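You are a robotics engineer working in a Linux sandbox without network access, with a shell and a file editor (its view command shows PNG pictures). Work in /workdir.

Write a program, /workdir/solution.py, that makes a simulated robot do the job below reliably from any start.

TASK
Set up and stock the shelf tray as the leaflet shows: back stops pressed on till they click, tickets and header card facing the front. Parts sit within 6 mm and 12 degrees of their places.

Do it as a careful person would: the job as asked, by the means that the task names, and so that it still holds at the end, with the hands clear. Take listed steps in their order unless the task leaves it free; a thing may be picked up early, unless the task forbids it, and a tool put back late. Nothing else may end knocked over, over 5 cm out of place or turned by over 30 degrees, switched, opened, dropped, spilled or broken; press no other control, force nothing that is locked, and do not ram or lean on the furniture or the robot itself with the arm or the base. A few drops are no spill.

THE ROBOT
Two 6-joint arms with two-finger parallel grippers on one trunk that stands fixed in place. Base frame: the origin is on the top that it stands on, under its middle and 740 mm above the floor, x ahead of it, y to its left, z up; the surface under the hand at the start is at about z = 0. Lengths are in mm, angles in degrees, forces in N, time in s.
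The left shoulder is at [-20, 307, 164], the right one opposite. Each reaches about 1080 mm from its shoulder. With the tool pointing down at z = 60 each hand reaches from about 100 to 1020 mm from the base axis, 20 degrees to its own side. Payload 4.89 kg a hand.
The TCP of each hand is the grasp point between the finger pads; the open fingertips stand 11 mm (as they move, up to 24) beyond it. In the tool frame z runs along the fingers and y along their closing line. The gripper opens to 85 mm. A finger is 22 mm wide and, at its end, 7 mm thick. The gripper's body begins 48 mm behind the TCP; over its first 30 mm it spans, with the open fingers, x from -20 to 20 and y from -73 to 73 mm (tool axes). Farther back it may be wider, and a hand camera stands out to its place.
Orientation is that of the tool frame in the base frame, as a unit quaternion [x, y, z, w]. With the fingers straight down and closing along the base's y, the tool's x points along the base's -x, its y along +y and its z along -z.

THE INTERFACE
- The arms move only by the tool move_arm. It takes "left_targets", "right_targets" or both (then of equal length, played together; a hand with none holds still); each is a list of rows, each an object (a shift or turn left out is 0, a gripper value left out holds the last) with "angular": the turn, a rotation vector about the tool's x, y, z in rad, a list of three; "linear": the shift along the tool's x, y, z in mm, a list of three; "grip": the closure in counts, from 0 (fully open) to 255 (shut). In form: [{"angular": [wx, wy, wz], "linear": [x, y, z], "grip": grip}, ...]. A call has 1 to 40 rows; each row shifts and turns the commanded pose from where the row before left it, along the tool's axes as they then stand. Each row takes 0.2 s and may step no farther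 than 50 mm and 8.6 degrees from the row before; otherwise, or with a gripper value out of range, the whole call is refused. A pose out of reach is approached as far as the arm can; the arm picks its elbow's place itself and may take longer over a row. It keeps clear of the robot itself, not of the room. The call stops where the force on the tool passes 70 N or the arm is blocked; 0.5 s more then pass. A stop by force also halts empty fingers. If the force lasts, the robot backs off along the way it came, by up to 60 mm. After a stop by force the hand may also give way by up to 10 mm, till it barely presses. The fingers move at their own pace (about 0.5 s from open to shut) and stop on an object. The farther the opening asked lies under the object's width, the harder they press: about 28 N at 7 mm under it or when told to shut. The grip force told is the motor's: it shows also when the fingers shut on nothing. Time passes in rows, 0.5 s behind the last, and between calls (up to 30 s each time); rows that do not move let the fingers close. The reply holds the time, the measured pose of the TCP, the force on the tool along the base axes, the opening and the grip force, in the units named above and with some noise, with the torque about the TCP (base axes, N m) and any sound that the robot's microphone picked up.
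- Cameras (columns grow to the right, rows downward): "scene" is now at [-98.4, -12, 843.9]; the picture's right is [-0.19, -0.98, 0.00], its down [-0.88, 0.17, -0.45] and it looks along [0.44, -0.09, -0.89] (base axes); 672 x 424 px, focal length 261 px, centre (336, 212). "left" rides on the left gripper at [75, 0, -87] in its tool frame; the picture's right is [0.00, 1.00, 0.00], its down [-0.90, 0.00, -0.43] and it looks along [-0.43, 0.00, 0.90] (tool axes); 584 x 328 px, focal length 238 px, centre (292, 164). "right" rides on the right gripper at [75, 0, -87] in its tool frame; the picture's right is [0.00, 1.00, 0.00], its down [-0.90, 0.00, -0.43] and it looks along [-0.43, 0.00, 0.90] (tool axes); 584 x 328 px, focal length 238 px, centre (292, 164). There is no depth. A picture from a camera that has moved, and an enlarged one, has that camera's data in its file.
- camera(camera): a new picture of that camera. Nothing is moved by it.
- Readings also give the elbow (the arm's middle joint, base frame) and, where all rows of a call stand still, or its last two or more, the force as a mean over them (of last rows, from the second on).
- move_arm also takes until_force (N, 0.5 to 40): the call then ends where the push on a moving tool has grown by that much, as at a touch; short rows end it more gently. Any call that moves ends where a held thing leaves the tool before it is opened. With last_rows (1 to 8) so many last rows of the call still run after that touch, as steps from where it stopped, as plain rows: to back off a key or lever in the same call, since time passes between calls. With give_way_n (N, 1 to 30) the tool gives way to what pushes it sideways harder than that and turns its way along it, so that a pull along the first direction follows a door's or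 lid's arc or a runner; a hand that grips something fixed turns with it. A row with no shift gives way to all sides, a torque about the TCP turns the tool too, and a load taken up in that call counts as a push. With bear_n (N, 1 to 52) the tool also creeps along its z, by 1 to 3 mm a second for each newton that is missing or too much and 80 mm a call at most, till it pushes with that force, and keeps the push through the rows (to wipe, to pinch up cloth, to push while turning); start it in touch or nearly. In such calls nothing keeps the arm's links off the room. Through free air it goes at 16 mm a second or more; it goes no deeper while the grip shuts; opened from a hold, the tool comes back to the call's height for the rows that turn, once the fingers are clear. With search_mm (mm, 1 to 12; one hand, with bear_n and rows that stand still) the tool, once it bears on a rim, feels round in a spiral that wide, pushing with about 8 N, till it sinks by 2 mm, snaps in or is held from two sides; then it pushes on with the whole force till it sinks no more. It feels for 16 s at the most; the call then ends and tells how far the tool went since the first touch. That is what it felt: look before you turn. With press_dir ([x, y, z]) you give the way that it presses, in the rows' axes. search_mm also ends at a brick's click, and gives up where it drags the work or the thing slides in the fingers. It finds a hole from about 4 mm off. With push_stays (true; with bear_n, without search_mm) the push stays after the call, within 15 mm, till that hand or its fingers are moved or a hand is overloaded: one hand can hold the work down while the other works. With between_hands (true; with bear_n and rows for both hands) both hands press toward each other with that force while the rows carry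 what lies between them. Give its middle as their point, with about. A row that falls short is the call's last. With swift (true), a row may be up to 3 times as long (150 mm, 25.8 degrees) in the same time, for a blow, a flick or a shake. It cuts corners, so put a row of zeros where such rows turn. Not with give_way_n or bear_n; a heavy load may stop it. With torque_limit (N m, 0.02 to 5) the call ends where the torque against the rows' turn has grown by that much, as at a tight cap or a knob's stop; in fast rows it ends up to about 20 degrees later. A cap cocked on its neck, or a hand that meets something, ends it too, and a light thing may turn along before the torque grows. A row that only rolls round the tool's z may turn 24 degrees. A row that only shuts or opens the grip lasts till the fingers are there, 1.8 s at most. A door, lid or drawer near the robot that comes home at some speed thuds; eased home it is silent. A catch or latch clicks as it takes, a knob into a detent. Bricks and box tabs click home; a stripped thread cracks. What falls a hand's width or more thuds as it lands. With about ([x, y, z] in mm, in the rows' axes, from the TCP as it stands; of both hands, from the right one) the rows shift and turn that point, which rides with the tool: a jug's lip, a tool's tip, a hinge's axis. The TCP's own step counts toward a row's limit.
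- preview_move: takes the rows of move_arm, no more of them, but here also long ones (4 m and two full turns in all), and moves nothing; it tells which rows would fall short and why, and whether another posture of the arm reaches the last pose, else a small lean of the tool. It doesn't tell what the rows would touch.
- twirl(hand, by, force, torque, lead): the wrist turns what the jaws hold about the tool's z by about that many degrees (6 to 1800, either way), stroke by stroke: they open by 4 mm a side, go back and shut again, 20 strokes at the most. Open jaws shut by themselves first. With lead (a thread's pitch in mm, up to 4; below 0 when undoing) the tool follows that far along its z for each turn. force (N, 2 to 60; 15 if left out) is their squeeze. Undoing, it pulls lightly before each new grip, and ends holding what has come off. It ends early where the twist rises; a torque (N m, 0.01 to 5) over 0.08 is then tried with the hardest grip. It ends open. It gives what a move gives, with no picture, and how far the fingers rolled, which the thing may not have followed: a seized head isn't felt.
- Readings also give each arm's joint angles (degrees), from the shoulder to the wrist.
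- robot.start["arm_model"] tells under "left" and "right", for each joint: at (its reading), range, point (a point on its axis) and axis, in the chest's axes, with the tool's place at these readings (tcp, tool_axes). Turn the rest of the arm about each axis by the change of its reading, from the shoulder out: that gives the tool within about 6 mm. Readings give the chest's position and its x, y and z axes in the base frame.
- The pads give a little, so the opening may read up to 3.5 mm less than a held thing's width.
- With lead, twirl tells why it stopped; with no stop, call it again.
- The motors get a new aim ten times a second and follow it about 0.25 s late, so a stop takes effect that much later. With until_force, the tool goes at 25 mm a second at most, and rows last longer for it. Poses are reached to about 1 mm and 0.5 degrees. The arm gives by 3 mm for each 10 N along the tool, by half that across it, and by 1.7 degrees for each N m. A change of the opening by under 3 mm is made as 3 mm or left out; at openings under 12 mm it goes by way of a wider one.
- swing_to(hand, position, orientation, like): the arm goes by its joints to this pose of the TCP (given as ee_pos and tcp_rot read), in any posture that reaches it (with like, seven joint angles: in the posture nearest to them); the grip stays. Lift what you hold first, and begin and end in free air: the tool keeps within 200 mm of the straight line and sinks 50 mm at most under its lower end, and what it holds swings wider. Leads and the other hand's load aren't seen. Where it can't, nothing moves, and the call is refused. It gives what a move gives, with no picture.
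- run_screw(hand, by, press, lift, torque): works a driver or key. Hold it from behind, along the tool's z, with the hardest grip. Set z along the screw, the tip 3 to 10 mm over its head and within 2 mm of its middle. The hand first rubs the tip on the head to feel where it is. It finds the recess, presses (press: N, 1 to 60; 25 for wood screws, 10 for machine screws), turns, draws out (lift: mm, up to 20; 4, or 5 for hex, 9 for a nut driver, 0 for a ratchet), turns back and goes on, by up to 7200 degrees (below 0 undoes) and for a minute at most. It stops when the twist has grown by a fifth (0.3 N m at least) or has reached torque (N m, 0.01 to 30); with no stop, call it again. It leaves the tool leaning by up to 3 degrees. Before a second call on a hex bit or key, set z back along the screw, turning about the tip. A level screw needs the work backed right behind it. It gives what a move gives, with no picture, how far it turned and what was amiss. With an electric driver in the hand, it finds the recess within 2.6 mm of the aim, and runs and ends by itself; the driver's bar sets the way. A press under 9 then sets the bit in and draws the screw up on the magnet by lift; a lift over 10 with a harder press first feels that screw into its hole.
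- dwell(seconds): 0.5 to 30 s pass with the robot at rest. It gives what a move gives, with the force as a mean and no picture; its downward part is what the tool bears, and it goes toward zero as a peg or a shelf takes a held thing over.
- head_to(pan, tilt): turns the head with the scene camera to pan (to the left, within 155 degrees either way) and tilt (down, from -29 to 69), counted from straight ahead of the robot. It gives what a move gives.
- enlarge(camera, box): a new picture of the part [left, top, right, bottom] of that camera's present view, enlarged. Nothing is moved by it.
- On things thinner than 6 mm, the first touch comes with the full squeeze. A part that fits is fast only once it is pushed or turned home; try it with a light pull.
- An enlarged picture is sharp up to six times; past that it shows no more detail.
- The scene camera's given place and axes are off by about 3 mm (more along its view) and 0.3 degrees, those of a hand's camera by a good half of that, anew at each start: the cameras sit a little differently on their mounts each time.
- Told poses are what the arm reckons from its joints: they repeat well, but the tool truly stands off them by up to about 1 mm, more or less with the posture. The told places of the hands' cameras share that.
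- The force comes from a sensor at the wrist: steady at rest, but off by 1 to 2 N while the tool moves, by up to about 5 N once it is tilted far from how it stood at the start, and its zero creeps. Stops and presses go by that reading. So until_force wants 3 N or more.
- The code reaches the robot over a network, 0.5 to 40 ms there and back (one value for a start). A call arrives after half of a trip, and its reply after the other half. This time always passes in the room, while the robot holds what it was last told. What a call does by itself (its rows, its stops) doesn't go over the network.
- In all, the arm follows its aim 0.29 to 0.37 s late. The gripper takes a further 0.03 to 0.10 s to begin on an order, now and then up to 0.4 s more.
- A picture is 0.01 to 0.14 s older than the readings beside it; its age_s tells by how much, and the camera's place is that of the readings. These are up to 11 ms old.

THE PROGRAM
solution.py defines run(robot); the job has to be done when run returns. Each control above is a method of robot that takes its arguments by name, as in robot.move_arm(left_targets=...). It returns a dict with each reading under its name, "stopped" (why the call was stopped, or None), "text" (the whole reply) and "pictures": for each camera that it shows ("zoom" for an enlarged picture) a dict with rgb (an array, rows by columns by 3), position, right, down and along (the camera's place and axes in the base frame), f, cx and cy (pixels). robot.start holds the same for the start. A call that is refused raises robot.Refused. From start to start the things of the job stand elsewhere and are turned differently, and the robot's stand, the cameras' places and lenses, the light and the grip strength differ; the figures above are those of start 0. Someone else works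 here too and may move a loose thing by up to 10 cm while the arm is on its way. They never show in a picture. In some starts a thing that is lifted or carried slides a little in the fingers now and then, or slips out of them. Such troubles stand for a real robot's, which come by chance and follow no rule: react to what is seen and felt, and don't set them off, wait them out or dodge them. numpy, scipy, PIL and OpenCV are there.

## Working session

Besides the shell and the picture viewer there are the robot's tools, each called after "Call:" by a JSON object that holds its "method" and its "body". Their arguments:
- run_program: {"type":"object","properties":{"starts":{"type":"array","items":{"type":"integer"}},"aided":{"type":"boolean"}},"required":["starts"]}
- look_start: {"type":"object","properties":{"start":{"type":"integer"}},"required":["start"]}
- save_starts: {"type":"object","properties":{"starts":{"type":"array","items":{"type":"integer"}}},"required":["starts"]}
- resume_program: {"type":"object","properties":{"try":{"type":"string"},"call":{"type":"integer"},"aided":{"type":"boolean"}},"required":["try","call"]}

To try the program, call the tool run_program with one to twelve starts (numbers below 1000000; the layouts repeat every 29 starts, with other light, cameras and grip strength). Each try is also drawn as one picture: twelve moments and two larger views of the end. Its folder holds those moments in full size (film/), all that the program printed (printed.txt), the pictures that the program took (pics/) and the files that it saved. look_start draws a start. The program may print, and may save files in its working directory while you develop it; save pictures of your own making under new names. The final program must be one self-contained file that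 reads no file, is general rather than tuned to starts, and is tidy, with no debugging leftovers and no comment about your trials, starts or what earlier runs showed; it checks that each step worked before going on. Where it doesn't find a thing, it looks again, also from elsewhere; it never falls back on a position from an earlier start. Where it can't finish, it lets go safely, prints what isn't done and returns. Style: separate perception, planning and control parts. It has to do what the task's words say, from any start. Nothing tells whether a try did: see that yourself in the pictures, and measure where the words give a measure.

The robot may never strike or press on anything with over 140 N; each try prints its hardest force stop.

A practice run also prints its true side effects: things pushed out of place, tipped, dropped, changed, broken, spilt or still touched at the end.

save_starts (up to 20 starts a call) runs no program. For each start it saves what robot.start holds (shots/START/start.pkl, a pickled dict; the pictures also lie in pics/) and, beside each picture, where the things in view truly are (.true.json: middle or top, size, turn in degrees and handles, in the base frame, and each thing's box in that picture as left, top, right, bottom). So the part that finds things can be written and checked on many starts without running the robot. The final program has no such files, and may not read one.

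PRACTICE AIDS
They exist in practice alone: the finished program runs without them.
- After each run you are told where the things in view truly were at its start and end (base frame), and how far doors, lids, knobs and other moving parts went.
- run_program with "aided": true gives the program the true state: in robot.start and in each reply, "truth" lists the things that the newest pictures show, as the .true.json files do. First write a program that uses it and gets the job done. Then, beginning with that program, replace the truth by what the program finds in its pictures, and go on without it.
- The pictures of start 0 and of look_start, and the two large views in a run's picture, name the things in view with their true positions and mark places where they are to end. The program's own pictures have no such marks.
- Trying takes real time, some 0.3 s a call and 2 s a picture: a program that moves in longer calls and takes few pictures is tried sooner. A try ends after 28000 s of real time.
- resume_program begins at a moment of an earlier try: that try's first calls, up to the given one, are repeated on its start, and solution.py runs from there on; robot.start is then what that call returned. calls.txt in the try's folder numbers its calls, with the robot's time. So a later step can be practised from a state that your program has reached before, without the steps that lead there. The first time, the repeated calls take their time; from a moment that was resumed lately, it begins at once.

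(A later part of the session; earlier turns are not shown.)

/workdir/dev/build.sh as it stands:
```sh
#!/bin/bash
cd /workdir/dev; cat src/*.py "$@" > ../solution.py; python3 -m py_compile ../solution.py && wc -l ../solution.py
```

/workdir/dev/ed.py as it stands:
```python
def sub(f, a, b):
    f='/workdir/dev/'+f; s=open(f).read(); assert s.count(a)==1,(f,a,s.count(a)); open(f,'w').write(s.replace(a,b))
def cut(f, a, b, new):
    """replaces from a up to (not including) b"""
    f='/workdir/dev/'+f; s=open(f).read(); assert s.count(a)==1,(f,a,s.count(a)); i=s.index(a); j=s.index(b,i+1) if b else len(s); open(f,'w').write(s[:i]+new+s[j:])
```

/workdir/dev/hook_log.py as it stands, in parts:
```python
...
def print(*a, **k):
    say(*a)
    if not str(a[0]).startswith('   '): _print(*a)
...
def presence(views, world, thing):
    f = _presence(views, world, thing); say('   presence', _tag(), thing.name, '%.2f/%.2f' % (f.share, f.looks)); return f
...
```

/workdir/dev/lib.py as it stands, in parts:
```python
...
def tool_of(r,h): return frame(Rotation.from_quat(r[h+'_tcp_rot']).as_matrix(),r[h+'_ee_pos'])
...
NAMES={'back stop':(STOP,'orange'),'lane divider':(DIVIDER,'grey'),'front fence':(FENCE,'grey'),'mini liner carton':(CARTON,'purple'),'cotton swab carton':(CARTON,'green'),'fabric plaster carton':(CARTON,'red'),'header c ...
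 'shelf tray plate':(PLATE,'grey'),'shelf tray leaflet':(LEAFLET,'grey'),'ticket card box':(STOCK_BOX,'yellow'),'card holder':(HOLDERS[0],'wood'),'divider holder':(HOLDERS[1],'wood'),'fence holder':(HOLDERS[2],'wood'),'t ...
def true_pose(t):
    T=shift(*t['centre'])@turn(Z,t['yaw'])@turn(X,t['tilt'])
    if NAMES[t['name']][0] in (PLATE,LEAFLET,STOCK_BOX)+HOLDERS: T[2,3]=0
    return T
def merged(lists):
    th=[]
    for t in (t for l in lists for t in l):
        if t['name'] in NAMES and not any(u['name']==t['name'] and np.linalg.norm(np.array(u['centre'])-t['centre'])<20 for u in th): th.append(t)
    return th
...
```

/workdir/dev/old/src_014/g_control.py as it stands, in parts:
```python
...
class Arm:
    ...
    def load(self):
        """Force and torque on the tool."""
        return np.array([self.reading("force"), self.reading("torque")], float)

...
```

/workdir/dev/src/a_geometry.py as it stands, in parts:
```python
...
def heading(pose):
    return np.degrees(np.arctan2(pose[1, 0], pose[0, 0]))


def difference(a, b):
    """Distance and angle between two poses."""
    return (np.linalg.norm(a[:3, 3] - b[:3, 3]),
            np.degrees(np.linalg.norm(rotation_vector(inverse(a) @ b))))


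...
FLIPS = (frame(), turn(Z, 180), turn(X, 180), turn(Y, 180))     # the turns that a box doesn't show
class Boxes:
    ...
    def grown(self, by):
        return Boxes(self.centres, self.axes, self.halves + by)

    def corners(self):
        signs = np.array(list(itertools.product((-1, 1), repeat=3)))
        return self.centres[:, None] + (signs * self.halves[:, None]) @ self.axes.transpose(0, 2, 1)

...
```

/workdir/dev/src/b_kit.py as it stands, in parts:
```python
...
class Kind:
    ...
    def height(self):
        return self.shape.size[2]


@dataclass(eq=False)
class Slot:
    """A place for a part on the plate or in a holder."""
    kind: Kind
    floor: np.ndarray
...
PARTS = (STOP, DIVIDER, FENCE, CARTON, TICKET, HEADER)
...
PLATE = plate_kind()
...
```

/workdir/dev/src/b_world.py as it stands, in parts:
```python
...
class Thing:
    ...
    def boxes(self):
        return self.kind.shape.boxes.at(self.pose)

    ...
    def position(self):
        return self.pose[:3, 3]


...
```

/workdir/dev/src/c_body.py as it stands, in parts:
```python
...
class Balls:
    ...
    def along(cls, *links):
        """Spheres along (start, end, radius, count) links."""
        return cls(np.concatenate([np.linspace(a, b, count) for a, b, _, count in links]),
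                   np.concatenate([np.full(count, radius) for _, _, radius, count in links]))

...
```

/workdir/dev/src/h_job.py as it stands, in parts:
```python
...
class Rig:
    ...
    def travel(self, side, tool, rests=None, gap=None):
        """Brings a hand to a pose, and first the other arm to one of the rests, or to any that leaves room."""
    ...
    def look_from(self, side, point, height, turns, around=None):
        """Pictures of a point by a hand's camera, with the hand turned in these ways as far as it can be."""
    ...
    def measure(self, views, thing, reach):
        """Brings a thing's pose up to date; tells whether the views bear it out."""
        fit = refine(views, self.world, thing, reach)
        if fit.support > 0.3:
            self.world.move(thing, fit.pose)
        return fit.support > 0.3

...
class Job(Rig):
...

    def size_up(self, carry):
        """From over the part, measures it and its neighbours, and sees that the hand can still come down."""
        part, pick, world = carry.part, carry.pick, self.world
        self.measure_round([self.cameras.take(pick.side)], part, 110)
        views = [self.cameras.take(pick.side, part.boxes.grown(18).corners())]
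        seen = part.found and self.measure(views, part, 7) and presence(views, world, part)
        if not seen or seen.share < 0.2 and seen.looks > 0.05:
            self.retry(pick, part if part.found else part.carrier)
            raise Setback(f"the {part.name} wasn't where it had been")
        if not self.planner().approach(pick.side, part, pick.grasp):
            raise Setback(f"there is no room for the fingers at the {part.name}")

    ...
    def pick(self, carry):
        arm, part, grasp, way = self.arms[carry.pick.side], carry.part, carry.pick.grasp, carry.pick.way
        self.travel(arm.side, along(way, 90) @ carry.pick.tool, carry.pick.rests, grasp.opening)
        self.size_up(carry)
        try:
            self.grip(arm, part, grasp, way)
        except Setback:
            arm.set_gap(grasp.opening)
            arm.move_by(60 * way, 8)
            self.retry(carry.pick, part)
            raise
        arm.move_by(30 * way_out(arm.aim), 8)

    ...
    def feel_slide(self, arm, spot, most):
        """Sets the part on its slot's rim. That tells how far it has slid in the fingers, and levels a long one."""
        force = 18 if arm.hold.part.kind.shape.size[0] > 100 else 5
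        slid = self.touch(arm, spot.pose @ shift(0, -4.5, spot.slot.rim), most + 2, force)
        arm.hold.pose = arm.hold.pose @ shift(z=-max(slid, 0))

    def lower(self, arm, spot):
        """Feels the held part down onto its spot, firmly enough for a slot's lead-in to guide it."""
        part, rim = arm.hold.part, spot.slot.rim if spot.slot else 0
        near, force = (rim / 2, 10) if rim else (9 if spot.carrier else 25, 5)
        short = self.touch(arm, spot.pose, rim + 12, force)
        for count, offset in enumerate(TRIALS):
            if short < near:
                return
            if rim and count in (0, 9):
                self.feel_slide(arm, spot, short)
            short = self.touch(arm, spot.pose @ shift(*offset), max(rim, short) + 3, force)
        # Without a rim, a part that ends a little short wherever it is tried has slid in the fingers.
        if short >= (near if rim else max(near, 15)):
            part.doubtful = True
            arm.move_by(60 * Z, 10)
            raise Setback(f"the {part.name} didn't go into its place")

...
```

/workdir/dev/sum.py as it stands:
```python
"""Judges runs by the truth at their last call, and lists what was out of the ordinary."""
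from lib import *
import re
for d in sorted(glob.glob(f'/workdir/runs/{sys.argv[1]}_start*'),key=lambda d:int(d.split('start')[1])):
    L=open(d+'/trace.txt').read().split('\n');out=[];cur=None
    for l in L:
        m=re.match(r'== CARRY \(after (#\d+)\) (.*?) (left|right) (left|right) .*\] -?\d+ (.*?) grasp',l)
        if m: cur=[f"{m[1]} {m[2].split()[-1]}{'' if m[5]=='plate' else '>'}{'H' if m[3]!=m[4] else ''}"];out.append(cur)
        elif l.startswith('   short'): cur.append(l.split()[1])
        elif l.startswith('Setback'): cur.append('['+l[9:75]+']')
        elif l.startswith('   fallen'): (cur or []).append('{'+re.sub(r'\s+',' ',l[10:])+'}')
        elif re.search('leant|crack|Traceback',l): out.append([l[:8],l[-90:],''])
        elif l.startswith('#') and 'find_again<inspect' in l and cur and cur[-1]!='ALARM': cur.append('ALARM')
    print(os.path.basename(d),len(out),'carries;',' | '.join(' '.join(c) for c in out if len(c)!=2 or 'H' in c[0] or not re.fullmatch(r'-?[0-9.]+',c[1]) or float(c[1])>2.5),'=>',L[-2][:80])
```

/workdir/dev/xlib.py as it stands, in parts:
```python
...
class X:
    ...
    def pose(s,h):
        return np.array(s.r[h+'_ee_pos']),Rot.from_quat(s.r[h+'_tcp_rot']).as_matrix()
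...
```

View /tmp/t.png

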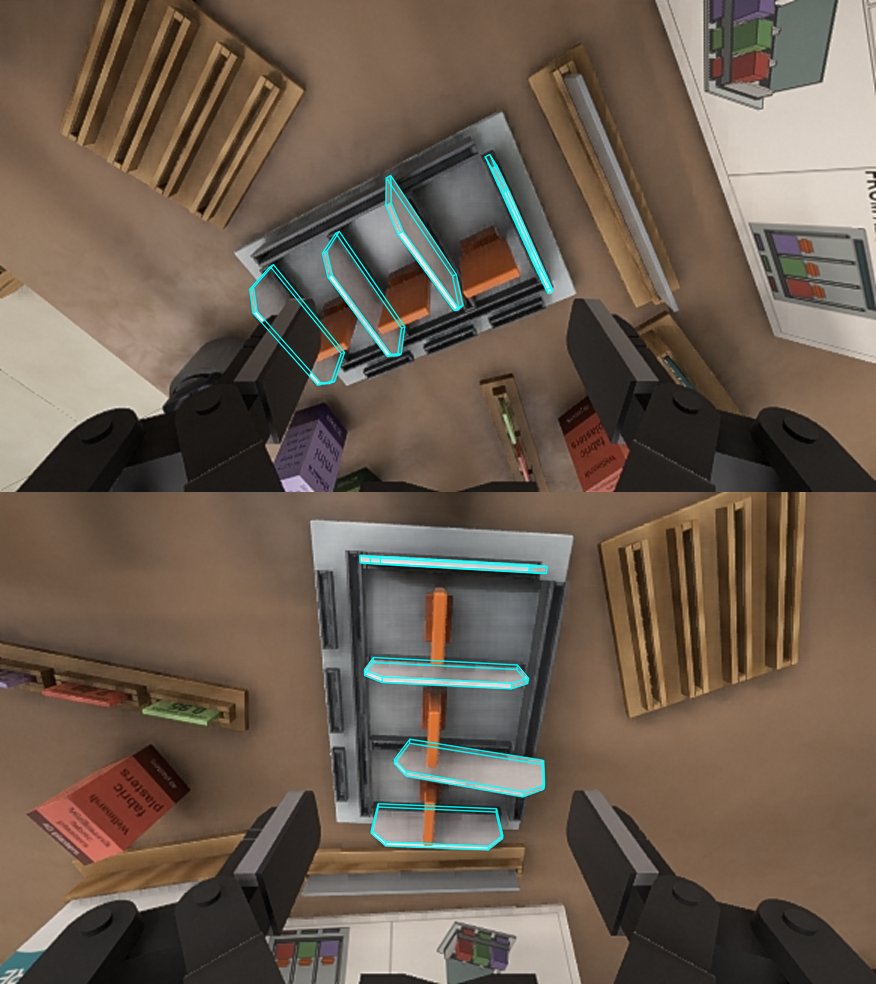

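```bash
cd /workdir/dev; (./allfeas.sh > /tmp/feas.txt 2>&1 &) ; awk '/CARRY.*header/{p=1} p' ../runs/028_start12/trace.txt | grep  "^==\|short\|size_up\|take_aim\|Setback" | grep -v measure_round | cut -c1-170 | head -30; python3 tt.py 028_start12 "header card" 440 545 | cut -c1-200 | head -20; cat tt.py allfeas.sh
```

```text
== CARRY (after #468) header card right right cost 2.3 from [ 570. -476.   73.] to [ 175.7 -243.8   77. ] 118 plate grasp [ 0.  0. 61.] [ 0.  0. -1.] 4.0
   fit measure<size_up<pick<carry_out header card [ 571.3 -473.9   73. ] -109.61 moved [-2.3  1. ] 0.2 sup 0.86 86 [0.77 2.04 0.23]
   presence size_up<pick<carry_out header card 1.00/0.12
   fit measure<take_aim<put<carry_out plate [ 249.6 -204.4    0. ] 117.86 moved [-0.1  0.2] -0.3 sup 0.77 365 [0.3  0.27 0.23]
   short 22.5 [ 0.6 -1. ] [-0.1 -0.2 -0. ]
   short -0.2 [-0.7 -1. ] [ 0.   0.4 -0.1]
   short 22.1 [-1.9 -0.1] [-0.   0.8 -0.1]
   short 21.1 [ 0.2 -1.1] [-0.1 -0.6  0.5]
   short 20.2 [ 0.8 -0.1] [-0.2 -1.1  0.1]
   short 21.6 [-0.1 -0.3] [-0.2 -0.1 -0.2]
   short 23.2 [-1.4  0.1] [-0.5  1.   0.4]
   short 20.6 [-1.4 -0.3] [ 0.3  0.2 -0. ]
   short 24.6 [-1.1 -0.8] [-0.4  0.4 -0.1]
   short 20.9 [0.8 0.1] [ 0.2 -0.5  0.4]
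   short 24.1 [-1.9 -0.7] [-0.2  0.8 -0.2]
   short -0.4 [-2.1 -0.9] [-0.1  1.  -0.1]
   short 24.3 [-1.1  0.3] [ 0.1  0.3 -0.1]
   short 20.3 [ 0.9 -0.7] [-0.2 -0.5  0.2]
   short 0.3 [-0.9  0.3] [0.1 0.8 0.1]
#440 t1249 l feel<hand_over [379.1, -279.4, 299.1] F[-2.1, -0.6, 1.1] T[0.08, 0.07, 0.34] g63.2/0.2 | [571, -476, 73] -109/0
#441 t1250 l set_gap<take_hold<hand_over [379.4, -279.2, 299.0] F[-1.4, -0.9, 1.2] T[0.09, 0.06, 0.28] g50.0/18.7 | [571, -476, 73] -109/0
#442 t1252 r set_gap<let_go<hand_over [380.0, -330.8, 299.5] F[0.0, 2.6, 2.7] T[-0.42, -0.03, -0.03] g14.1/0.1 | [571, -476, 73] -109/0
#443 t1254 r hand_over [380.1, -451.1, 299.6] F[0.1, 3.0, 3.3] T[-0.51, -0.02, 0.01] g14.1/0.0 | [571, -476, 73] -109/0
#444 t1259 r travel [317.3, -619.1, 686.3] F[-0.3, 0.4, -0.6] T[-0.05, -0.02, -0.01] g14.1/0.1 | [571, -476, 73] -109/0
#445 t1264 l travel [358.3, -228.3, 137.9] F[-0.1, -0.6, -0.3] T[0.05, -0.01, 0.0] g50.0/18.4 | [571, -476, 73] -109/0
   fit measure<take_aim plate [ 248.9 -203.7    0. ] 118.19 moved [ 0.3 -1.4] -0.3 sup 0.71 541 [0.19 0.27 0.11]
#447 t1268 l feel<lower [360.7, -228.6, 67.4] F[0.0, 0.1, 0.5] T[-0.04, 0.0, 0.0] g50.0/18.7 | [571, -476, 73] -109/0
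#448 t1273 l feel<lower [361.4, -228.2, 48.5] F[-0.7, 0.5, 1.3] T[-0.13, -0.14, -0.01] g50.0/18.7 TOUCH23 | [571, -476, 73] -109/0
   short 0.3 [-0.6 -0.4] [-0.   0.4  0.2]
#449 t1274 l set_gap<let_go [360.6, -227.9, 48.2] F[-0.3, 0.0, 0.1] T[-0.02, -0.05, -0.02] g56.1/0.1 | [571, -476, 73] -109/0
#450 t1277 l move_by [360.1, -227.4, 128.3] F[-0.5, 0.2, -0.7] T[-0.04, -0.09, -0.01] g56.1/0.1 | [571, -476, 73] -109/0
#451 t1282 l travel<look_from<look_at<read_print<prepare [198.4, 127.8, 685.5] F[-0.2, 0.0, -0.3] T[-0.02, -0.04, 0.0] g56.1/0.0 | [571, -476, 73] -109/0
#452 t1288 r travel<look_from<look_at<read_print<prepare [481.5, -163.0, 167.1] F[-0.2, 0.1, -0.6] T[0.0, -0.04, 0.0] g85.3/0.0 | [571, -476, 73] -109/0
   fit measure<read_print<prepare purple ticket [ 362.7 -227.4   28. ] 117.81 moved [-0.3 -2.6] -0.3 sup 0.37 88 [0.23 0.2  1.01]
   print purple ticket 1 votes 3 head 118 up 1.00
#454 t1296 r travel<look_from<inspect [199.5, -127.7, 686.8] F[-0.4, 0.6, -0.9] T[-0.06, -0.04, -0.03] g85.3/0.0 | [571, -476, 73] -109/0
#455 t1305 l travel<look_from<inspect [189.5, -191.6, 227.2] F[-0.2, -0.5, -0.3] T[0.04, -0.02, 0.01] g85.3/0.0 | [571, -476, 73] -109/0
#456 t1306 l travel<look_from<inspect [189.1, -191.4, 200.6] F[-0.4, -0.5, 0.5] T[0.05, -0.06, 0.0] g85.3/0.1 | [571, -476, 73] -109/0
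#458 t1313 l travel<look_from<inspect [310.7, -216.5, 200.5] F[-0.9, -0.2, -0.2] T[0.0, -0.11, 0.01] g85.3/0.1 | [571, -476, 73] -109/0
import sys,pickle,re
name,what,a,b=sys.argv[1],sys.argv[2],int(sys.argv[3]),int(sys.argv[4])
R=pickle.load(open(f'/workdir/runs/{name}/log.pkl','rb'));T={e['n']:e['truth'] for e in R['log']};on=False
for l in open(f'/workdir/runs/{name}/trace.txt'):
    m=re.match(r'#(\d+)',l)
    if m: on=a<=int(m[1])<=b
    if on:
        l=re.sub(r'<(carry_out|put|pick|touch)','',l.rstrip())
        ts=[t for t in T[int(m[1])] or [] if what in t['name']] if m else []
        if len(ts)>1:
            p=[float(x) for x in re.search(r'\[(.*?)\]',l)[1].split(',')];ts=[min(ts,key=lambda t:sum((u-v)**2 for u,v in zip(t['centre'],p)))]
        print(l[:200],*[f"| {[int(c) for c in t['centre']]} {t['yaw']:.0f}/{t['tilt']}" for t in ts])
#!/bin/bash
export OMP_NUM_THREADS=1 OPENBLAS_NUM_THREADS=1; cd /workdir/dev
echo ${@:-$(seq 0 28)} | tr ' ' '\n' | xargs -P2 -I{} sh -c '(timeout 200 python3 feas.py "[{}]" 2>&1 || echo {} BROKE) | tail -1' | sort -n | sed -E 's/wall[0-9]+ \[\[.*\]\]//' | cut -c1-170
```

```bash
cd /workdir/dev; sleep 330; cat /tmp/feas.txt | cut -c1-130; pgrep -f feas.py | wc -l
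```

```text
0  r2r3l12>r2 r3r3r3r2 l3 r5>r6>r3l4l4 l21>l6l11>l6l16>l5 l8 46s
1  lH18l11>l2l12>l2 l3r3l3l2 l2 r2l2r3 r4l4l4 r2 32s
2  l2l2r3 l3l3l3r2 l1 r2r3 l4l4l8 r2 20s
3  l2l2rH17 r3r3r3r2 l2 l14>l16>r2r2l4 r3r3r3 r2 23s
4  l2l12>l2 l3l3l3l1 r1 r2r2l3 l2r2l4 r2 19s
5  l2l11>l2 l3r4r4r4 l2 r2r2r3 l3l4l4 r2 22s
6  l2l2l12>l2 l4r4r4r4 r2 r7>l2r3l3 r3r4r4 r2 23s
7  l2l2l2 r3r3r3r2 r2 r2r2 l8r10>r2r9>r2 r2 22s
8  l2l2r15>l2 l8l2l3l2 l2 l2l2r2 r3r3l3 l2 31s
9  r2r3l11>l2 l3l3l3r2 l1 r2r2l2  r2 15s
10  l22>l12>l2l12>l2l12>l2 l3l2l15l10 l2 l8>l2l3r2 r3l4l5 r2 60s
11  l2r4l18>l2 l3l2l3l2 r2 r2l2l4 l3l3r3 r2 18s
12  r2r2r2 r3r3r3r2 r2 r8>r2r2r3 r4r6l6 r2 16s
13  l2l12>l2lH16 l5l4l5l3 l2 l2r3l3 l2r2l3 l2 28s
14   l3l3l3l1 r1 l2l3r8 r2l2r2 l1 12s
15  l2l4l12>l2 l3l3l3l2 l2 l11>l2l3r3 r3l6l6 r2 16s
16  l2r3r17>l2 l3l3l3l2 r2 l2r2r3 r2l4l5 r2 23s
17  l2r3lH18 l3l3l3l2 r2 r2r3 r4r4l6 r2 13s
18  l2l2l12>l2 l3l3l3l2 l1 r2l2l2 r2l4l6 r2 19s
19  l2l5l12>l2 l3l3l4l3 l2 r2l2l3 r3r4r4 l3 21s
20  l12>l2 l3l3l3l2 l2 r2r2r3 r3r3r3 l2 16s
21  l2l2l12>l2 l3l3l3l2 l2 l2l2r3 r2l2l3 l2 16s
22  l2l12>l2l12>l2 l3l2r4r3 r1 r2r3r3 r2r2l4 r2 25s
23  l11>l2lH16 l3l2l3l2 l2 r2r2r3 l3r3l4 r2 18s
24  l2l2 r3l3l3l2 r2 r2l2r2 l3l4l4 r2 16s
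25  r2r3lH16 l3r3r3r2 l2 r2r2r3  r2 13s
26  l2lH17 l3l3l3l4 l2 l9>l3r3r3 l3l3r5 r2 26s
27  l2l2l12>l2 l3l2l3l2 r2 r2r2r2 r3l4l23>r16 r2 47s
28  l2l12>l2l12>l2 l6r3r3r2 l2 r2r2 r3r3l5 r2 23s
0
```

```bash
cd /workdir/dev; ./build.sh hook_log.py
```

```text
2443 ../solution.py
```

Call:
{"method": "run_program", "body": {"starts": [59,60,62,64,67,69], "aided": true}}

```text
start 59: the program ran to its end; ended at 1069 s after 379 calls; force stops 0; side effects: none; picture: runs/030_start59/film.png
truly, at the start (base frame, mm): shelf tray plate middle [304.0, -9.0, 18.0], turned 176.0 degrees; lane divider middle [235.0, 187.0, 36.0], turned 17.0 degrees; lane divider middle [225.0, 219.0, 36.0], turned 17.0 degrees; lane divider middle [215.0, 251.0, 36.0], turned 17.0 degrees; lane divider middle [205.0, 284.0, 36.0], turned 17.0 degrees; front fence middle [503.0, -3.0, 26.0], turned -88.0 degrees; header card middle [603.0, -267.0, 73.0], turned -57.0 degrees; mini liner carton middle [255.0, -505.0, 44.0], turned 4.0 degrees; purple price ticket middle [225.0, -304.0, 24.0], turned -58.0 degrees; cotton swab carton middle [451.0, -197.0, 44.0], turned 142.0 degrees; green price ticket middle [145.0, -177.0, 24.0], turned -58.0 degrees; fabric plaster carton middle [357.0, -216.0, 44.0], turned -172.0 degrees; red price ticket middle [185.0, -241.0, 24.0], turned -58.0 degrees; back stop middle [294.0, 416.0, 8.0], turned -46.0 degrees; back stop middle [382.0, 315.0, 8.0], turned -177.0 degrees; back stop middle [497.0, 328.0, 8.0], turned 146.0 degrees
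truly, at the end (base frame, mm): shelf tray plate middle [304.0, -9.0, 18.0], turned 176.0 degrees; lane divider middle [193.0, -10.0, 40.0], turned -94.0 degrees; lane divider middle [267.0, -15.0, 40.0], turned -94.0 degrees; lane divider middle [414.0, -25.0, 40.0], turned -94.0 degrees; lane divider middle [340.0, -19.0, 40.0], turned 86.0 degrees; front fence middle [309.0, 54.0, 30.0], turned -4.0 degrees; header card middle [298.0, -92.0, 77.0], turned 176.0 degrees; mini liner carton middle [380.0, 20.0, 56.0], turned -4.0 degrees; purple price ticket middle [385.0, 72.0, 28.0], turned 176.0 degrees; cotton swab carton middle [307.0, 24.0, 56.0], turned 176.0 degrees; green price ticket middle [310.0, 76.0, 28.0], turned 176.0 degrees; fabric plaster carton middle [233.0, 30.0, 56.0], turned 176.0 degrees; red price ticket middle [236.0, 82.0, 28.0], turned 176.0 degrees; back stop middle [378.0, -14.0, 48.0], turned -4.0 degrees; back stop middle [304.0, -9.0, 48.0], turned 176.0 degrees; back stop middle [230.0, -4.0, 48.0], turned 176.0 degrees
The tray is set up and stocked.

start 60: the program ran to its end; ended at 973 s after 340 calls; force stops 0; side effects: none; picture: runs/030_start60/film.png
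truly, at the start (base frame, mm): shelf tray plate middle [328.0, -50.0, 18.0], turned -90.0 degrees; lane divider middle [366.0, 167.0, 36.0], turned 5.0 degrees; lane divider middle [363.0, 200.0, 36.0], turned 5.0 degrees; lane divider middle [360.0, 234.0, 36.0], turned 5.0 degrees; lane divider middle [357.0, 268.0, 36.0], turned 5.0 degrees; front fence middle [488.0, -91.0, 26.0], turned -90.0 degrees; header card middle [471.0, -409.0, 73.0], turned -93.0 degrees; mini liner carton middle [247.0, -570.0, 44.0], turned 8.0 degrees; cotton swab carton middle [383.0, -408.0, 44.0], turned -27.0 degrees; green price ticket middle [243.0, -283.0, 24.0], turned -107.0 degrees; fabric plaster carton middle [383.0, -252.0, 44.0], turned 46.0 degrees; back stop middle [243.0, 326.0, 36.0], turned -63.0 degrees; back stop middle [235.0, 259.0, 36.0], turned -104.0 degrees; back stop middle [416.0, 347.0, 36.0], turned -80.0 degrees; shelf tray leaflet middle [645.0, 15.0, 133.0], turned -95.0 degrees; fence holder middle [488.0, -91.0, 10.0], turned -90.0 degrees
truly, at the end (base frame, mm): shelf tray plate middle [328.0, -50.0, 18.0], turned -90.0 degrees; lane divider middle [335.0, -87.0, 40.0], turned 0.0 degrees; lane divider middle [337.0, -161.0, 40.0], turned 0.0 degrees; lane divider middle [336.0, -13.0, 40.0], turned 0.0 degrees; lane divider middle [337.0, 61.0, 40.0], turned 0.0 degrees; front fence middle [266.0, -50.0, 30.0], turned -90.0 degrees; header card middle [411.0, -50.0, 77.0], turned -90.0 degrees; mini liner carton middle [295.0, 23.0, 56.0], turned 90.0 degrees; purple price ticket middle [242.0, 23.0, 28.0], turned -90.0 degrees; cotton swab carton middle [295.0, -49.0, 56.0], turned -90.0 degrees; green price ticket middle [242.0,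 -51.0, 28.0], turned -90.0 degrees; fabric plaster carton middle [294.0, -125.0, 56.0], turned 90.0 degrees; red price ticket middle [242.0, -125.0, 28.0], turned -90.0 degrees; back stop middle [328.0, -124.0, 48.0], turned -90.0 degrees; back stop middle [328.0, -50.0, 48.0], turned -90.0 degrees; back stop middle [328.0, 24.0, 48.0], turned -90.0 degrees
The tray is set up and stocked.

start 62: the program ran to its end; ended at 1225 s after 443 calls; force stops 0; side effects: none; picture: runs/030_start62/film.png
truly, at the start (base frame, mm): shelf tray plate middle [328.0, 100.0, 18.0], turned -90.0 degrees; lane divider middle [385.0, 290.0, 36.0], turned 1.0 degrees; lane divider middle [385.0, 324.0, 36.0], turned 1.0 degrees; lane divider middle [384.0, 358.0, 36.0], turned 1.0 degrees; lane divider middle [384.0, 392.0, 36.0], turned 1.0 degrees; front fence middle [481.0, 49.0, 26.0], turned -87.0 degrees; header card middle [491.0, -211.0, 73.0], turned -113.0 degrees; mini liner carton middle [127.0, -288.0, 44.0], turned 90.0 degrees; purple price ticket middle [245.0, -294.0, 24.0], turned -100.0 degrees; cotton swab carton middle [157.0, -60.0, 44.0], turned 20.0 degrees; green price ticket middle [271.0, -146.0, 24.0], turned -100.0 degrees; fabric plaster carton middle [345.0, -186.0, 44.0], turned -120.0 degrees; red price ticket middle [258.0, -220.0, 24.0], turned -100.0 degrees; back stop middle [269.0, 394.0, 36.0], turned -66.0 degrees; back stop middle [361.0, 505.0, 8.0], turned -114.0 degrees; back stop middle [566.0, 343.0, 8.0], turned -6.0 degrees
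truly, at the end (base frame, mm): shelf tray plate middle [328.0, 100.0, 18.0], turned -90.0 degrees; lane divider middle [337.0, 211.0, 40.0], turned 0.0 degrees; lane divider middle [336.0, 137.0, 40.0], turned 0.0 degrees; lane divider middle [336.0, 64.0, 40.0], turned 0.0 degrees; lane divider middle [336.0, -11.0, 40.0], turned 0.0 degrees; front fence middle [266.0, 100.0, 30.0], turned -90.0 degrees; header card middle [411.0, 100.0, 77.0], turned -90.0 degrees; mini liner carton middle [296.0, 175.0, 56.0], turned 90.0 degrees; purple price ticket middle [242.0, 175.0, 28.0], turned -90.0 degrees; cotton swab carton middle [294.0, 100.0, 56.0], turned 91.0 degrees; green price ticket middle [242.0, 101.0, 28.0], turned -90.0 degrees; fabric plaster carton middle [295.0, 26.0, 56.0], turned -90.0 degrees; red price ticket middle [242.0, 27.0, 28.0], turned -90.0 degrees; back stop middle [328.0, 174.0, 48.0], turned -90.0 degrees; back stop middle [328.0, 100.0, 48.0], turned 90.0 degrees; back stop middle [328.0, 26.0, 48.0], turned -90.0 degrees
The tray is set up and stocked.

start 64: the program ran to its end; ended at 1078 s after 375 calls; force stops 0; side effects: none; picture: runs/030_start64/film.png
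truly, at the start (base frame, mm): shelf tray plate middle [295.0, 49.0, 18.0], turned 73.0 degrees; lane divider middle [237.0, 266.0, 36.0], turned 8.0 degrees; lane divider middle [232.0, 300.0, 36.0], turned 8.0 degrees; lane divider middle [228.0, 334.0, 36.0], turned 8.0 degrees; lane divider middle [223.0, 367.0, 36.0], turned 8.0 degrees; front fence middle [496.0, 19.0, 26.0], turned -100.0 degrees; header card middle [404.0, -289.0, 73.0], turned -98.0 degrees; mini liner carton middle [86.0, -65.0, 44.0], turned -134.0 degrees; purple price ticket middle [278.0, -352.0, 24.0], turned -92.0 degrees; cotton swab carton middle [579.0, -286.0, 44.0], turned 130.0 degrees; green price ticket middle [284.0, -202.0, 24.0], turned -92.0 degrees; fabric plaster carton middle [197.0, -285.0, 44.0], turned -144.0 degrees; red price ticket middle [281.0, -277.0, 24.0], turned -92.0 degrees; back stop middle [367.0, 322.0, 36.0], turned -127.0 degrees; back stop middle [344.0, 450.0, 36.0], turned -72.0 degrees; back stop middle [502.0, 447.0, 8.0], turned 102.0 degrees
truly, at the end (base frame, mm): shelf tray plate middle [295.0, 49.0, 18.0], turned 73.0 degrees; lane divider middle [254.0, -54.0, 40.0], turned -17.0 degrees; lane divider middle [276.0, 17.0, 40.0], turned -17.0 degrees; lane divider middle [298.0, 87.0, 40.0], turned -18.0 degrees; lane divider middle [321.0, 157.0, 40.0], turned -17.0 degrees; front fence middle [355.0, 31.0, 30.0], turned -107.0 degrees; header card middle [216.0, 74.0, 77.0], turned 73.0 degrees; mini liner carton middle [304.0, -32.0, 56.0], turned -107.0 degrees; purple price ticket middle [355.0, -47.0, 28.0], turned 73.0 degrees; cotton swab carton middle [327.0, 39.0, 56.0], turned 72.0 degrees; green price ticket middle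 [377.0, 24.0, 28.0], turned 73.0 degrees; fabric plaster carton middle [349.0, 110.0, 56.0], turned -107.0 degrees; red price ticket middle [399.0, 95.0, 28.0], turned 73.0 degrees; back stop middle [295.0, 49.0, 48.0], turned -107.0 degrees; back stop middle [273.0, -22.0, 48.0], turned -107.0 degrees; back stop middle [317.0, 120.0, 48.0], turned 73.0 degrees
Setback: the green carton slipped out of the fingers.
The tray is set up and stocked.

start 67: the program ran to its end; ended at 1289 s after 462 calls; force stops 0; side effects: none; picture: runs/030_start67/film.png
truly, at the start (base frame, mm): shelf tray plate middle [328.0, -100.0, 18.0], turned -90.0 degrees; lane divider middle [272.0, 95.0, 36.0], turned -2.0 degrees; lane divider middle [273.0, 129.0, 36.0], turned -2.0 degrees; lane divider middle [274.0, 163.0, 36.0], turned -2.0 degrees; lane divider middle [276.0, 197.0, 36.0], turned -2.0 degrees; front fence middle [493.0, -166.0, 26.0], turned -92.0 degrees; header card middle [513.0, -424.0, 73.0], turned -77.0 degrees; mini liner carton middle [147.0, -207.0, 44.0], turned -85.0 degrees; cotton swab carton middle [348.0, -366.0, 44.0], turned -80.0 degrees; fabric plaster carton middle [150.0, -83.0, 44.0], turned -13.0 degrees; back stop middle [131.0, 264.0, 36.0], turned -69.0 degrees; back stop middle [274.0, 276.0, 36.0], turned -112.0 degrees; back stop middle [366.0, 330.0, 8.0], turned 121.0 degrees; shelf tray leaflet middle [663.0, -72.0, 133.0], turned -96.0 degrees; card holder middle [513.0, -424.0, 20.0], turned -77.0 degrees; fence holder middle [493.0, -166.0, 10.0], turned -92.0 degrees
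truly, at the end (base frame, mm): shelf tray plate middle [328.0, -100.0, 18.0], turned -90.0 degrees; lane divider middle [337.0, -211.0, 40.0], turned 0.0 degrees; lane divider middle [337.0, -137.0, 40.0], turned 0.0 degrees; lane divider middle [335.0, -63.0, 40.0], turned 0.0 degrees; lane divider middle [336.0, 11.0, 40.0], turned 0.0 degrees; front fence middle [266.0, -99.0, 30.0], turned -90.0 degrees; header card middle [411.0, -101.0, 77.0], turned -90.0 degrees; mini liner carton middle [297.0, -27.0, 56.0], turned -91.0 degrees; purple price ticket middle [242.0, -26.0, 28.0], turned -90.0 degrees; cotton swab carton middle [294.0, -99.0, 56.0], turned -90.0 degrees; green price ticket middle [242.0, -101.0, 28.0], turned -90.0 degrees; fabric plaster carton middle [295.0, -172.0, 56.0], turned -90.0 degrees; red price ticket middle [243.0, -175.0, 28.0], turned -90.0 degrees; back stop middle [328.0, -100.0, 48.0], turned -90.0 degrees; back stop middle [328.0, -26.0, 48.0], turned -90.0 degrees; back stop middle [328.0, -174.0, 48.0], turned 90.0 degrees
The tray is set up and stocked.

start 69: the program ran to its end; ended at 1062 s after 379 calls; force stops 0; side effects: none; picture: runs/030_start69/film.png
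truly, at the start (base frame, mm): shelf tray plate middle [272.0, 65.0, 18.0], turned -178.0 degrees; lane divider middle [350.0, 244.0, 36.0], turned 2.0 degrees; lane divider middle [348.0, 278.0, 36.0], turned 2.0 degrees; lane divider middle [347.0, 312.0, 36.0], turned 2.0 degrees; lane divider middle [345.0, 346.0, 36.0], turned 2.0 degrees; front fence middle [475.0, 76.0, 26.0], turned -102.0 degrees; header card middle [456.0, -303.0, 73.0], turned -80.0 degrees; mini liner carton middle [559.0, -327.0, 44.0], turned 68.0 degrees; purple price ticket middle [294.0, -243.0, 24.0], turned -88.0 degrees; cotton swab carton middle [360.0, -259.0, 44.0], turned -76.0 degrees; green price ticket middle [288.0, -93.0, 24.0], turned -88.0 degrees; fabric plaster carton middle [205.0, -374.0, 44.0], turned -97.0 degrees; red price ticket middle [291.0, -168.0, 24.0], turned -88.0 degrees; back stop middle [240.0, 348.0, 36.0], turned -93.0 degrees; back stop middle [368.0, 456.0, 36.0], turned -53.0 degrees; back stop middle [473.0, 316.0, 8.0], turned -159.0 degrees
truly, at the end (base frame, mm): shelf tray plate middle [272.0, 65.0, 18.0], turned -178.0 degrees; lane divider middle [161.0, 53.0, 40.0], turned -88.0 degrees; lane divider middle [235.0, 56.0, 40.0], turned -88.0 degrees; lane divider middle [383.0, 61.0, 40.0], turned -88.0 degrees; lane divider middle [309.0, 59.0, 40.0], turned -88.0 degrees; front fence middle [269.0, 128.0, 30.0], turned -178.0 degrees; header card middle [275.0, -18.0, 77.0], turned -178.0 degrees; mini liner carton middle [344.0, 100.0, 56.0], turned 2.0 degrees; purple price ticket middle [342.0, 154.0, 28.0], turned -178.0 degrees; cotton swab carton middle [271.0, 99.0, 56.0], turned 2.0 degrees; green price ticket middle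 [268.0, 150.0, 28.0], turned -178.0 degrees; fabric plaster carton middle [197.0, 95.0, 56.0], turned -177.0 degrees; red price ticket middle [195.0, 148.0, 28.0], turned -178.0 degrees; back stop middle [272.0, 65.0, 48.0], turned -177.0 degrees; back stop middle [346.0, 68.0, 48.0], turned 2.0 degrees; back stop middle [198.0, 62.0, 48.0], turned -178.0 degrees
The tray is set up and stocked.
```

```bash
cd /workdir/dev; ls ../runs/030_start59 ../runs/030_start59/film | head -30; python3 sum.py 030 | cut -c1-420
```

```text
../runs/030_start59:
calls.txt
film
film.png
log.pkl
pics
printed.txt
solution.py
trace.txt

../runs/030_start59/film:
00_0s.png
01_31s.png
02_83s.png
03_145s.png
04_187s.png
05_271s.png
06_339s.png
07_470s.png
08_587s.png
09_732s.png
10_1007s.png
11_1069s.png
030_start59 18 carries; #53 stopH 2.6 | #191 fence 5.8 => The tray is set up and stocked.
030_start60 15 carries; #237 ticket 6.0 0.3 -0.2 | #300 card 20.6 0.0 -0.0 => The tray is set up and stocked.
030_start62 20 carries; #68 stopH 1.7 | #119 divider 11.6 -0.2 9.9 12.1 11.8 -0.1 | #146 divider 11.2 -0.4 -0.5 | #197 fence 5.6 => The tray is set up and stocked.
030_start64 18 carries; #215 carton [the green carton slipped out of the fingers.] {green carton 3 [ 553.7 -207.5 44. ] up [-0. -0. 1.] head -61 None sup 0.48} | #341 card 11.8 => The tray is set up and stocked.
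030_start67 18 carries; #134 divider 11.5 -0.0 11.2 11.0 10.8 11.0 12.0 11.1 12.0 10.7 11.8 -0.3 11.2 -0.2 | #361 card 22.5 -0.2 21.8 21.8 21.2 10.7 {header card 3 [411.3 -92.2 89.5] up [ 0. -0.13 0.99] head -90 None sup 0.55} => The tray is set up and stocked.
030_start69 18 carries; #147 divider 3.4 | #168 divider 11.3 0.2 0.2 | #296 ticket 4.9 0.1 -0.1 => The tray is set up and stocked.
```

```bash
cd /workdir/dev; cat > errs.py <<'E'
from lib import *
import glob,re
rows=[]
for d in sorted(sum((glob.glob(f'/workdir/runs/{r}_start*') for r in sys.argv[1].split(',')),[])):
    R=pickle.load(open(d+'/log.pkl','rb')); L=R['log']
    for i,e in enumerate(L):
        if 'pic' in e and 'take_aim' in e['tag'] and e['world']['holds'].get(e['side']):
            k,hp=e['world']['holds'][e['side']]; name,col=e['world']['kit'][k][:2]; kind=next(x for x in PARTS if x.name==name)
            n=L[i+1]
            if not n['truth'] or 'lower' not in n['tag']: continue
            tp=[t for t in n['truth'] if 'plate' in t['name']]
            bel=tool_of(n['state'],e['side'])@hp
            ts=[t for t in n['truth'] if NAMES.get(t['name'],(0,))[0] is kind]
            if not tp or not ts: continue
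            t=min(ts,key=lambda t:np.linalg.norm(t['centre']-bel[:3,3]))
            seats=[true_pose(tp[0])@s.seat for s in PLATE.slots if s.kind is kind]
            seat=min(seats,key=lambda s:np.linalg.norm((s-bel)[:2,3]))
            if np.linalg.norm((seat-bel)[:2,3])>10: continue
            ax=bel[:3,:3].T; sgn=np.sign((tool_of(n['state'],e['side'])[:3,0]@bel[:3,0]))
            hold=ax@(t['centre']-bel[:3,3]); aim=ax@(bel-seat)[:3,3]
            rows.append((os.path.basename(d),n['n'],name,e['side'],hold*(sgn,1,1),aim*(sgn,1,1),t['tilt']))
for k in dict.fromkeys(r[2] for r in rows):
    S=[r for r in rows if r[2]==k]; H=np.array([r[4] for r in S]); A=np.array([r[5] for r in S])
    print(k,len(S),'hold mean',H.mean(0).round(1),'sd',H.std(0).round(1),'| aim mean',A.mean(0)[:2].round(1),'sd',A.std(0)[:2].round(1),'| total sd',(H+A).std(0)[:2].round(1))
    for r in S:
        if np.abs((r[4]+r[5])[:2]).max()>2.6 or abs(r[4][2])>3: print('    ',r[0],r[1],r[3],r[4].round(1),r[5][:2].round(1),r[6])
E
python3 errs.py 024,028,030
```

```text
back stop 54 hold mean [-0.  -0.   0.1] sd [0.7 0.4 0.8] | aim mean [-0.2  0.1] sd [0.8 1.1] | total sd [0.7 1.1]
     028_start15 94 left [ 0.1 -0.3 -4.2] [ 0.4 -0.6] 1
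     028_start27 102 left [-1.1  0.3  0.2] [0.6 2.3] 0
divider 75 hold mean [-0.2 -0.1 -0.2] sd [2.1 0.4 1.9] | aim mean [0.5 0.3] sd [1.3 0.8] | total sd [2.1 0.8]
     024_start27 154 left [-6.2 -0.1  0.6] [ 0.8 -2. ] 0
     024_start7 114 right [-1.3 -0.2 -4.1] [-0.5 -0.1] 4
     028_start10 194 left [ 13.1  -0.7 -13.8] [-0.6  0.7] 38
     028_start8 151 left [ 1.8 -0.8  0.5] [1.2 1.5] 0
     028_start8 254 right [4.7 0.5 5.5] [0.9 1.8] 6
     030_start67 143 left [-4.2 -0.1  0.3] [0.8 0. ] 0
     030_start69 156 left [ 5.5 -0.2  0. ] [-1.2 -0.7] 0
fence 20 hold mean [-0.4 -0.1 -0. ] sd [1.3 0.5 0.4] | aim mean [-0.1  0.2] sd [0.9 1.1] | total sd [1.7 1.1]
     024_start27 325 right [-1.7 -0.8  0.4] [-1.7  3. ] 0
     030_start59 201 left [-5.  -0.1 -0.5] [-0.7  0.7] 0
     030_start62 206 right [-1.3 -0.7  0. ] [-1.6  0.8] 0
carton 55 hold mean [ 0.4  0.  -0.3] sd [0.8 0.6 0.8] | aim mean [-0.3 -0.3] sd [1.2 1.5] | total sd [1.  1.4]
     024_start27 368 right [ 0.8  1.1 -0.7] [-0.6 -5.5] 0
     024_start27 395 right [ 1.6  0.8 -0.1] [-1.9 -4.6] 0
     024_start27 427 right [ 1.8  0.6 -0.2] [-0.5 -4.2] 0
     024_start7 244 right [-0.6 -0.4 -5.5] [-0.7 -0.4] 0
ticket 56 hold mean [ 0.1 -0.1 -0.1] sd [0.5 0.8 0.9] | aim mean [ 0.1 -0.7] sd [1.8 1.8] | total sd [1.8 1.8]
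     024_start27 480 right [ 0.2  1.4 -0.4] [ 1.4 -8.4] 0
     024_start27 511 left [-0.3  1.2  0.1] [-3.8 -3.6] 0
     024_start27 595 right [ 0.4 -0.6 -0.1] [ 2.4 -7.8] 0
     024_start27 618 right [-0.2 -0.8 -0.6] [ 6.8 -1. ] 0
     024_start27 756 right [-0.   0.  -0.6] [ 6.2 -0.8] 0
     028_start12 362 left [-0.1  0.7 -0.3] [-0.6  3. ] 0
     028_start15 479 right [-0.4 -1.4  0.4] [ 2.8 -1.5] 1
     028_start15 502 right [-0.3 -1.1 -0.8] [-2.7  1.3] 1
     028_start15 606 right [ 1.1 -3.7  5.1] [2.  0.3] 3
     028_start27 316 right [0.6 0.2 0.6] [-1.7 -3.8] 0
header card 16 hold mean [ 1.   0.3 -0.7] sd [2.4 0.4 3. ] | aim mean [-0.3 -0.2] sd [0.7 1.1] | total sd [2.1 1. ]
     028_start12 477 right [ 3.  -0.5 -0. ] [ 0.4 -0.2] 0
     028_start15 761 right [ 8.8 -0.2 -0.3] [-1.6  3.1] 0
     030_start64 350 right [  1.    0.1 -12.1] [-0.6 -0.5] 0
     030_start67 370 right [3.1 0.6 0.2] [-0.2  0.4] 0
```

```bash
cd /workdir/dev; for a in "030_start67 divider 135 143" "030_start69 divider 148 156" "030_start59 fence 192 201" "030_start67 header 362 370"; do set -- $a; w="lane divider"; [ $2 = fence ] && w="front fence"; [ $2 = header ] && w="header card"; echo "--- $a"; python3 tt.py $1 "$w" $3 $4 | grep -v "measure_round\|presence\|take_aim" | sed -E 's/ F\[.*\] T\[[^]]*\]//' | cut -c1-150; done
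```

```text
--- 030_start67 divider 135 143
#135 t396 l travel [287.4, 129.7, 152.6] g16.8/0.1 | [273, 129, 36] -2/0
   fit measure<size_up divider [268.4 129.5  35.5] 177.88 moved [4.6 0.4] -0.1 sup 0.67 100 [2.25 0.17 0.23]
#138 t401 l feel<grip [282.0, 128.9, 63.1] g16.8/0.1 | [273, 129, 36] -2/0
#139 t402 l set_gap<take_hold<grip [282.1, 128.9, 63.3] g4.0/32.6 | [273, 129, 36] -2/0
#140 t404 l move_by [281.9, 128.9, 92.6] g4.0/33.0 | [273, 129, 65] -2/0
#141 t408 l travel [350.3, -137.4, 156.8] g4.0/32.2 | [341, -138, 129] 0/0
#143 t411 l feel<lower [349.6, -137.2, 91.3] g4.0/32.9 | [340, -137, 64] 0/0
--- 030_start69 divider 148 156
#148 t441 l travel [365.4, 244.4, 153.3] g16.7/0.0 | [350, 244, 36] 2/0
   fit measure<size_up divider [355.3 244.8  35.5] -177.71 moved [-5.1  0.3] -0.1 sup 0.75 118 [0.75 0.15 0.22]
#151 t446 l feel<grip [369.6, 245.5, 64.1] g16.7/0.0 | [350, 244, 36] 2/0
#152 t448 l set_gap<take_hold<grip [369.6, 245.3, 64.2] g4.0/25.1 | [349, 245, 36] 2/0
#153 t449 l move_by [369.7, 245.2, 94.2] g4.0/25.3 | [350, 245, 66] 2/0
#154 t454 l travel [160.8, 39.1, 158.3] g4.0/24.9 | [160, 59, 130] -88/0
#156 t458 l feel<lower [162.4, 37.3, 92.6] g4.0/25.0 | [162, 57, 64] -88/0
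--- 030_start59 fence 192 201
#192 t569 r travel [201.6, -126.6, 686.6] g85.1/0.0 | [503, -3, 26] -88/0
#193 t574 l travel [502.8, -0.1, 139.7] g17.3/0.2 | [503, -3, 26] -88/0
   fit measure<size_up fence [503.5   1.7  26. ] -88.55 moved [-0.   0.1] -0.1 sup 0.90 79 [0.28 6.98 0.19]
#196 t579 l feel<grip [503.3, 1.7, 49.9] g17.3/0.1 | [503, -3, 26] -88/0
#197 t580 l set_gap<take_hold<grip [503.3, 1.7, 50.0] g3.8/32.1 | [503, -3, 26] -89/0
#198 t582 l move_by [503.2, 2.0, 79.9] g3.8/33.2 | [503, -3, 56] -89/0
#199 t587 l travel [309.2, 54.0, 143.9] g3.8/33.0 | [315, 54, 120] -4/0
#201 t591 l feel<lower [309.1, 53.5, 78.4] g3.8/32.4 | [314, 53, 54] -4/0
--- 030_start67 header 362 370
#362 t1016 r travel [514.3, -425.1, 224.2] g16.0/0.0 | [513, -424, 73] -77/0
   fit measure<size_up header card [ 515.1 -427.1   73. ] -77.54 moved [1.9 1.3] 0.9 sup 0.86 86 [0.52 2.15 0.2 ]
#365 t1021 r feel<grip [515.3, -427.3, 134.9] g16.0/0.1 | [513, -424, 73] -77/0
#366 t1022 r set_gap<take_hold<grip [515.3, -427.3, 134.8] g4.0/33.2 | [515, -424, 73] -78/0
#367 t1024 r move_by [515.3, -427.1, 164.8] g4.0/33.2 | [515, -424, 103] -78/0
#368 t1028 r travel [412.2, -99.7, 228.4] g4.0/33.3 | [413, -97, 167] -90/0
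#370 t1031 r feel<lower [412.3, -100.2, 174.7] g4.0/33.6 | [413, -97, 113] -90/0
```

```bash
cd /workdir/dev; cat > /tmp/e.py <<'E'
import sys; sys.path.insert(0,'/workdir/dev')
from ed import *
F='src/h_job.py'
sub(F,'''    def size_up(self, carry):
''','''    def face_views(self, side, part):
        """A picture of a long upright part from one of its sides; from above, its ends don't show well."""
        for turned in (90, -90) if part.kind.is_long and part.pose[2, 2] > 0.9 else ():
            views = self.look_from(side, part.position, 110 + 2 * part.position[2], [heading(part.pose) + turned],
                                   part.boxes.grown(20).corners())
            if views:
                return views
        return []

    def size_up(self, carry, earlier):
''')
sub(F,'''        seen = part.found and self.measure(views, part, 7) and presence(views, world, part)
''','''        seen = part.found and self.measure(views, part, 7) and presence(views, world, part)
        if seen and earlier:
            self.measure(earlier + views, part, 9)
''')
sub(F,'''        self.travel(arm.side, along(way, 90) @ carry.pick.tool, carry.pick.rests, grasp.opening)
        self.size_up(carry)
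''','''        views = self.face_views(arm.side, part)
        self.travel(arm.side, along(way, 90) @ carry.pick.tool, carry.pick.rests, grasp.opening)
        self.size_up(carry, views)
''')
sub(F,"force = 18 if arm.hold.part.kind.shape.size[0] > 100 else 5","force = 18 if arm.hold.part.kind.is_long else 5")
sub(F,"near, force = (rim / 2, 10) if rim else","near, force = (4, 10) if rim else")
sub(F,"            if rim and count in (0, 9):\n","            if rim and (count in (0, 9) or short < rim - 4):\n")
sub(F,"self.feel_slide(arm, spot, short)","self.feel_slide(arm, spot, short)")
sub('src/b_kit.py','''        return self.shape.size[2]

''','''        return self.shape.size[2]

    @property
    def is_long(self):
        return self.shape.size[0] > 100

''')
E
python3 /tmp/e.py; grep -n "size > 100" src/*; cat > judge.py <<'E'
"""Compares the last truth of aided runs with the seats."""
from lib import *
import glob
for d in sorted(glob.glob(f'/workdir/runs/{sys.argv[1]}_start*'),key=lambda d:int(d.split('start')[1])):
    R=pickle.load(open(d+'/log.pkl','rb')); T=[e['truth'] for e in R['log'] if e['truth']]
    th=merged(T[::-1][:8]); P=[t for t in th if 'plate' in t['name']]
    if not P: print(d,'no plate');continue
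    bad=[];worst=0
    for s in PLATE.slots:
        seat=true_pose(P[0])@s.seat
        c=[difference(true_pose(t)@f,seat) for t in th if NAMES[t['name']]==(s.kind,s.colour) for f in FLIPS[:1 if s.kind.has_front else 2]]
        dist,deg=min(c,key=lambda x:x[0]+x[1]/10,default=(99,99)); worst=max(worst,dist)
        if dist>4.5 or deg>6: bad.append(f'{s.colour} {s.kind.name} {dist:.0f}/{deg:.0f}')
    print(os.path.basename(d),'OK' if not bad else bad,round(worst,1))
E
python3 judge.py 030; ./build.sh hook_log.py
```

```text
src/e_track.py:27:    angles = random.normal(size=(count, 3)) * (999, 10 if size > 100 else 999, 999)
030_start59 OK 1.4
030_start60 OK 1.6
030_start62 OK 1.3
030_start64 OK 1.9
030_start67 OK 2.3
030_start69 OK 1.4
2459 ../solution.py
```

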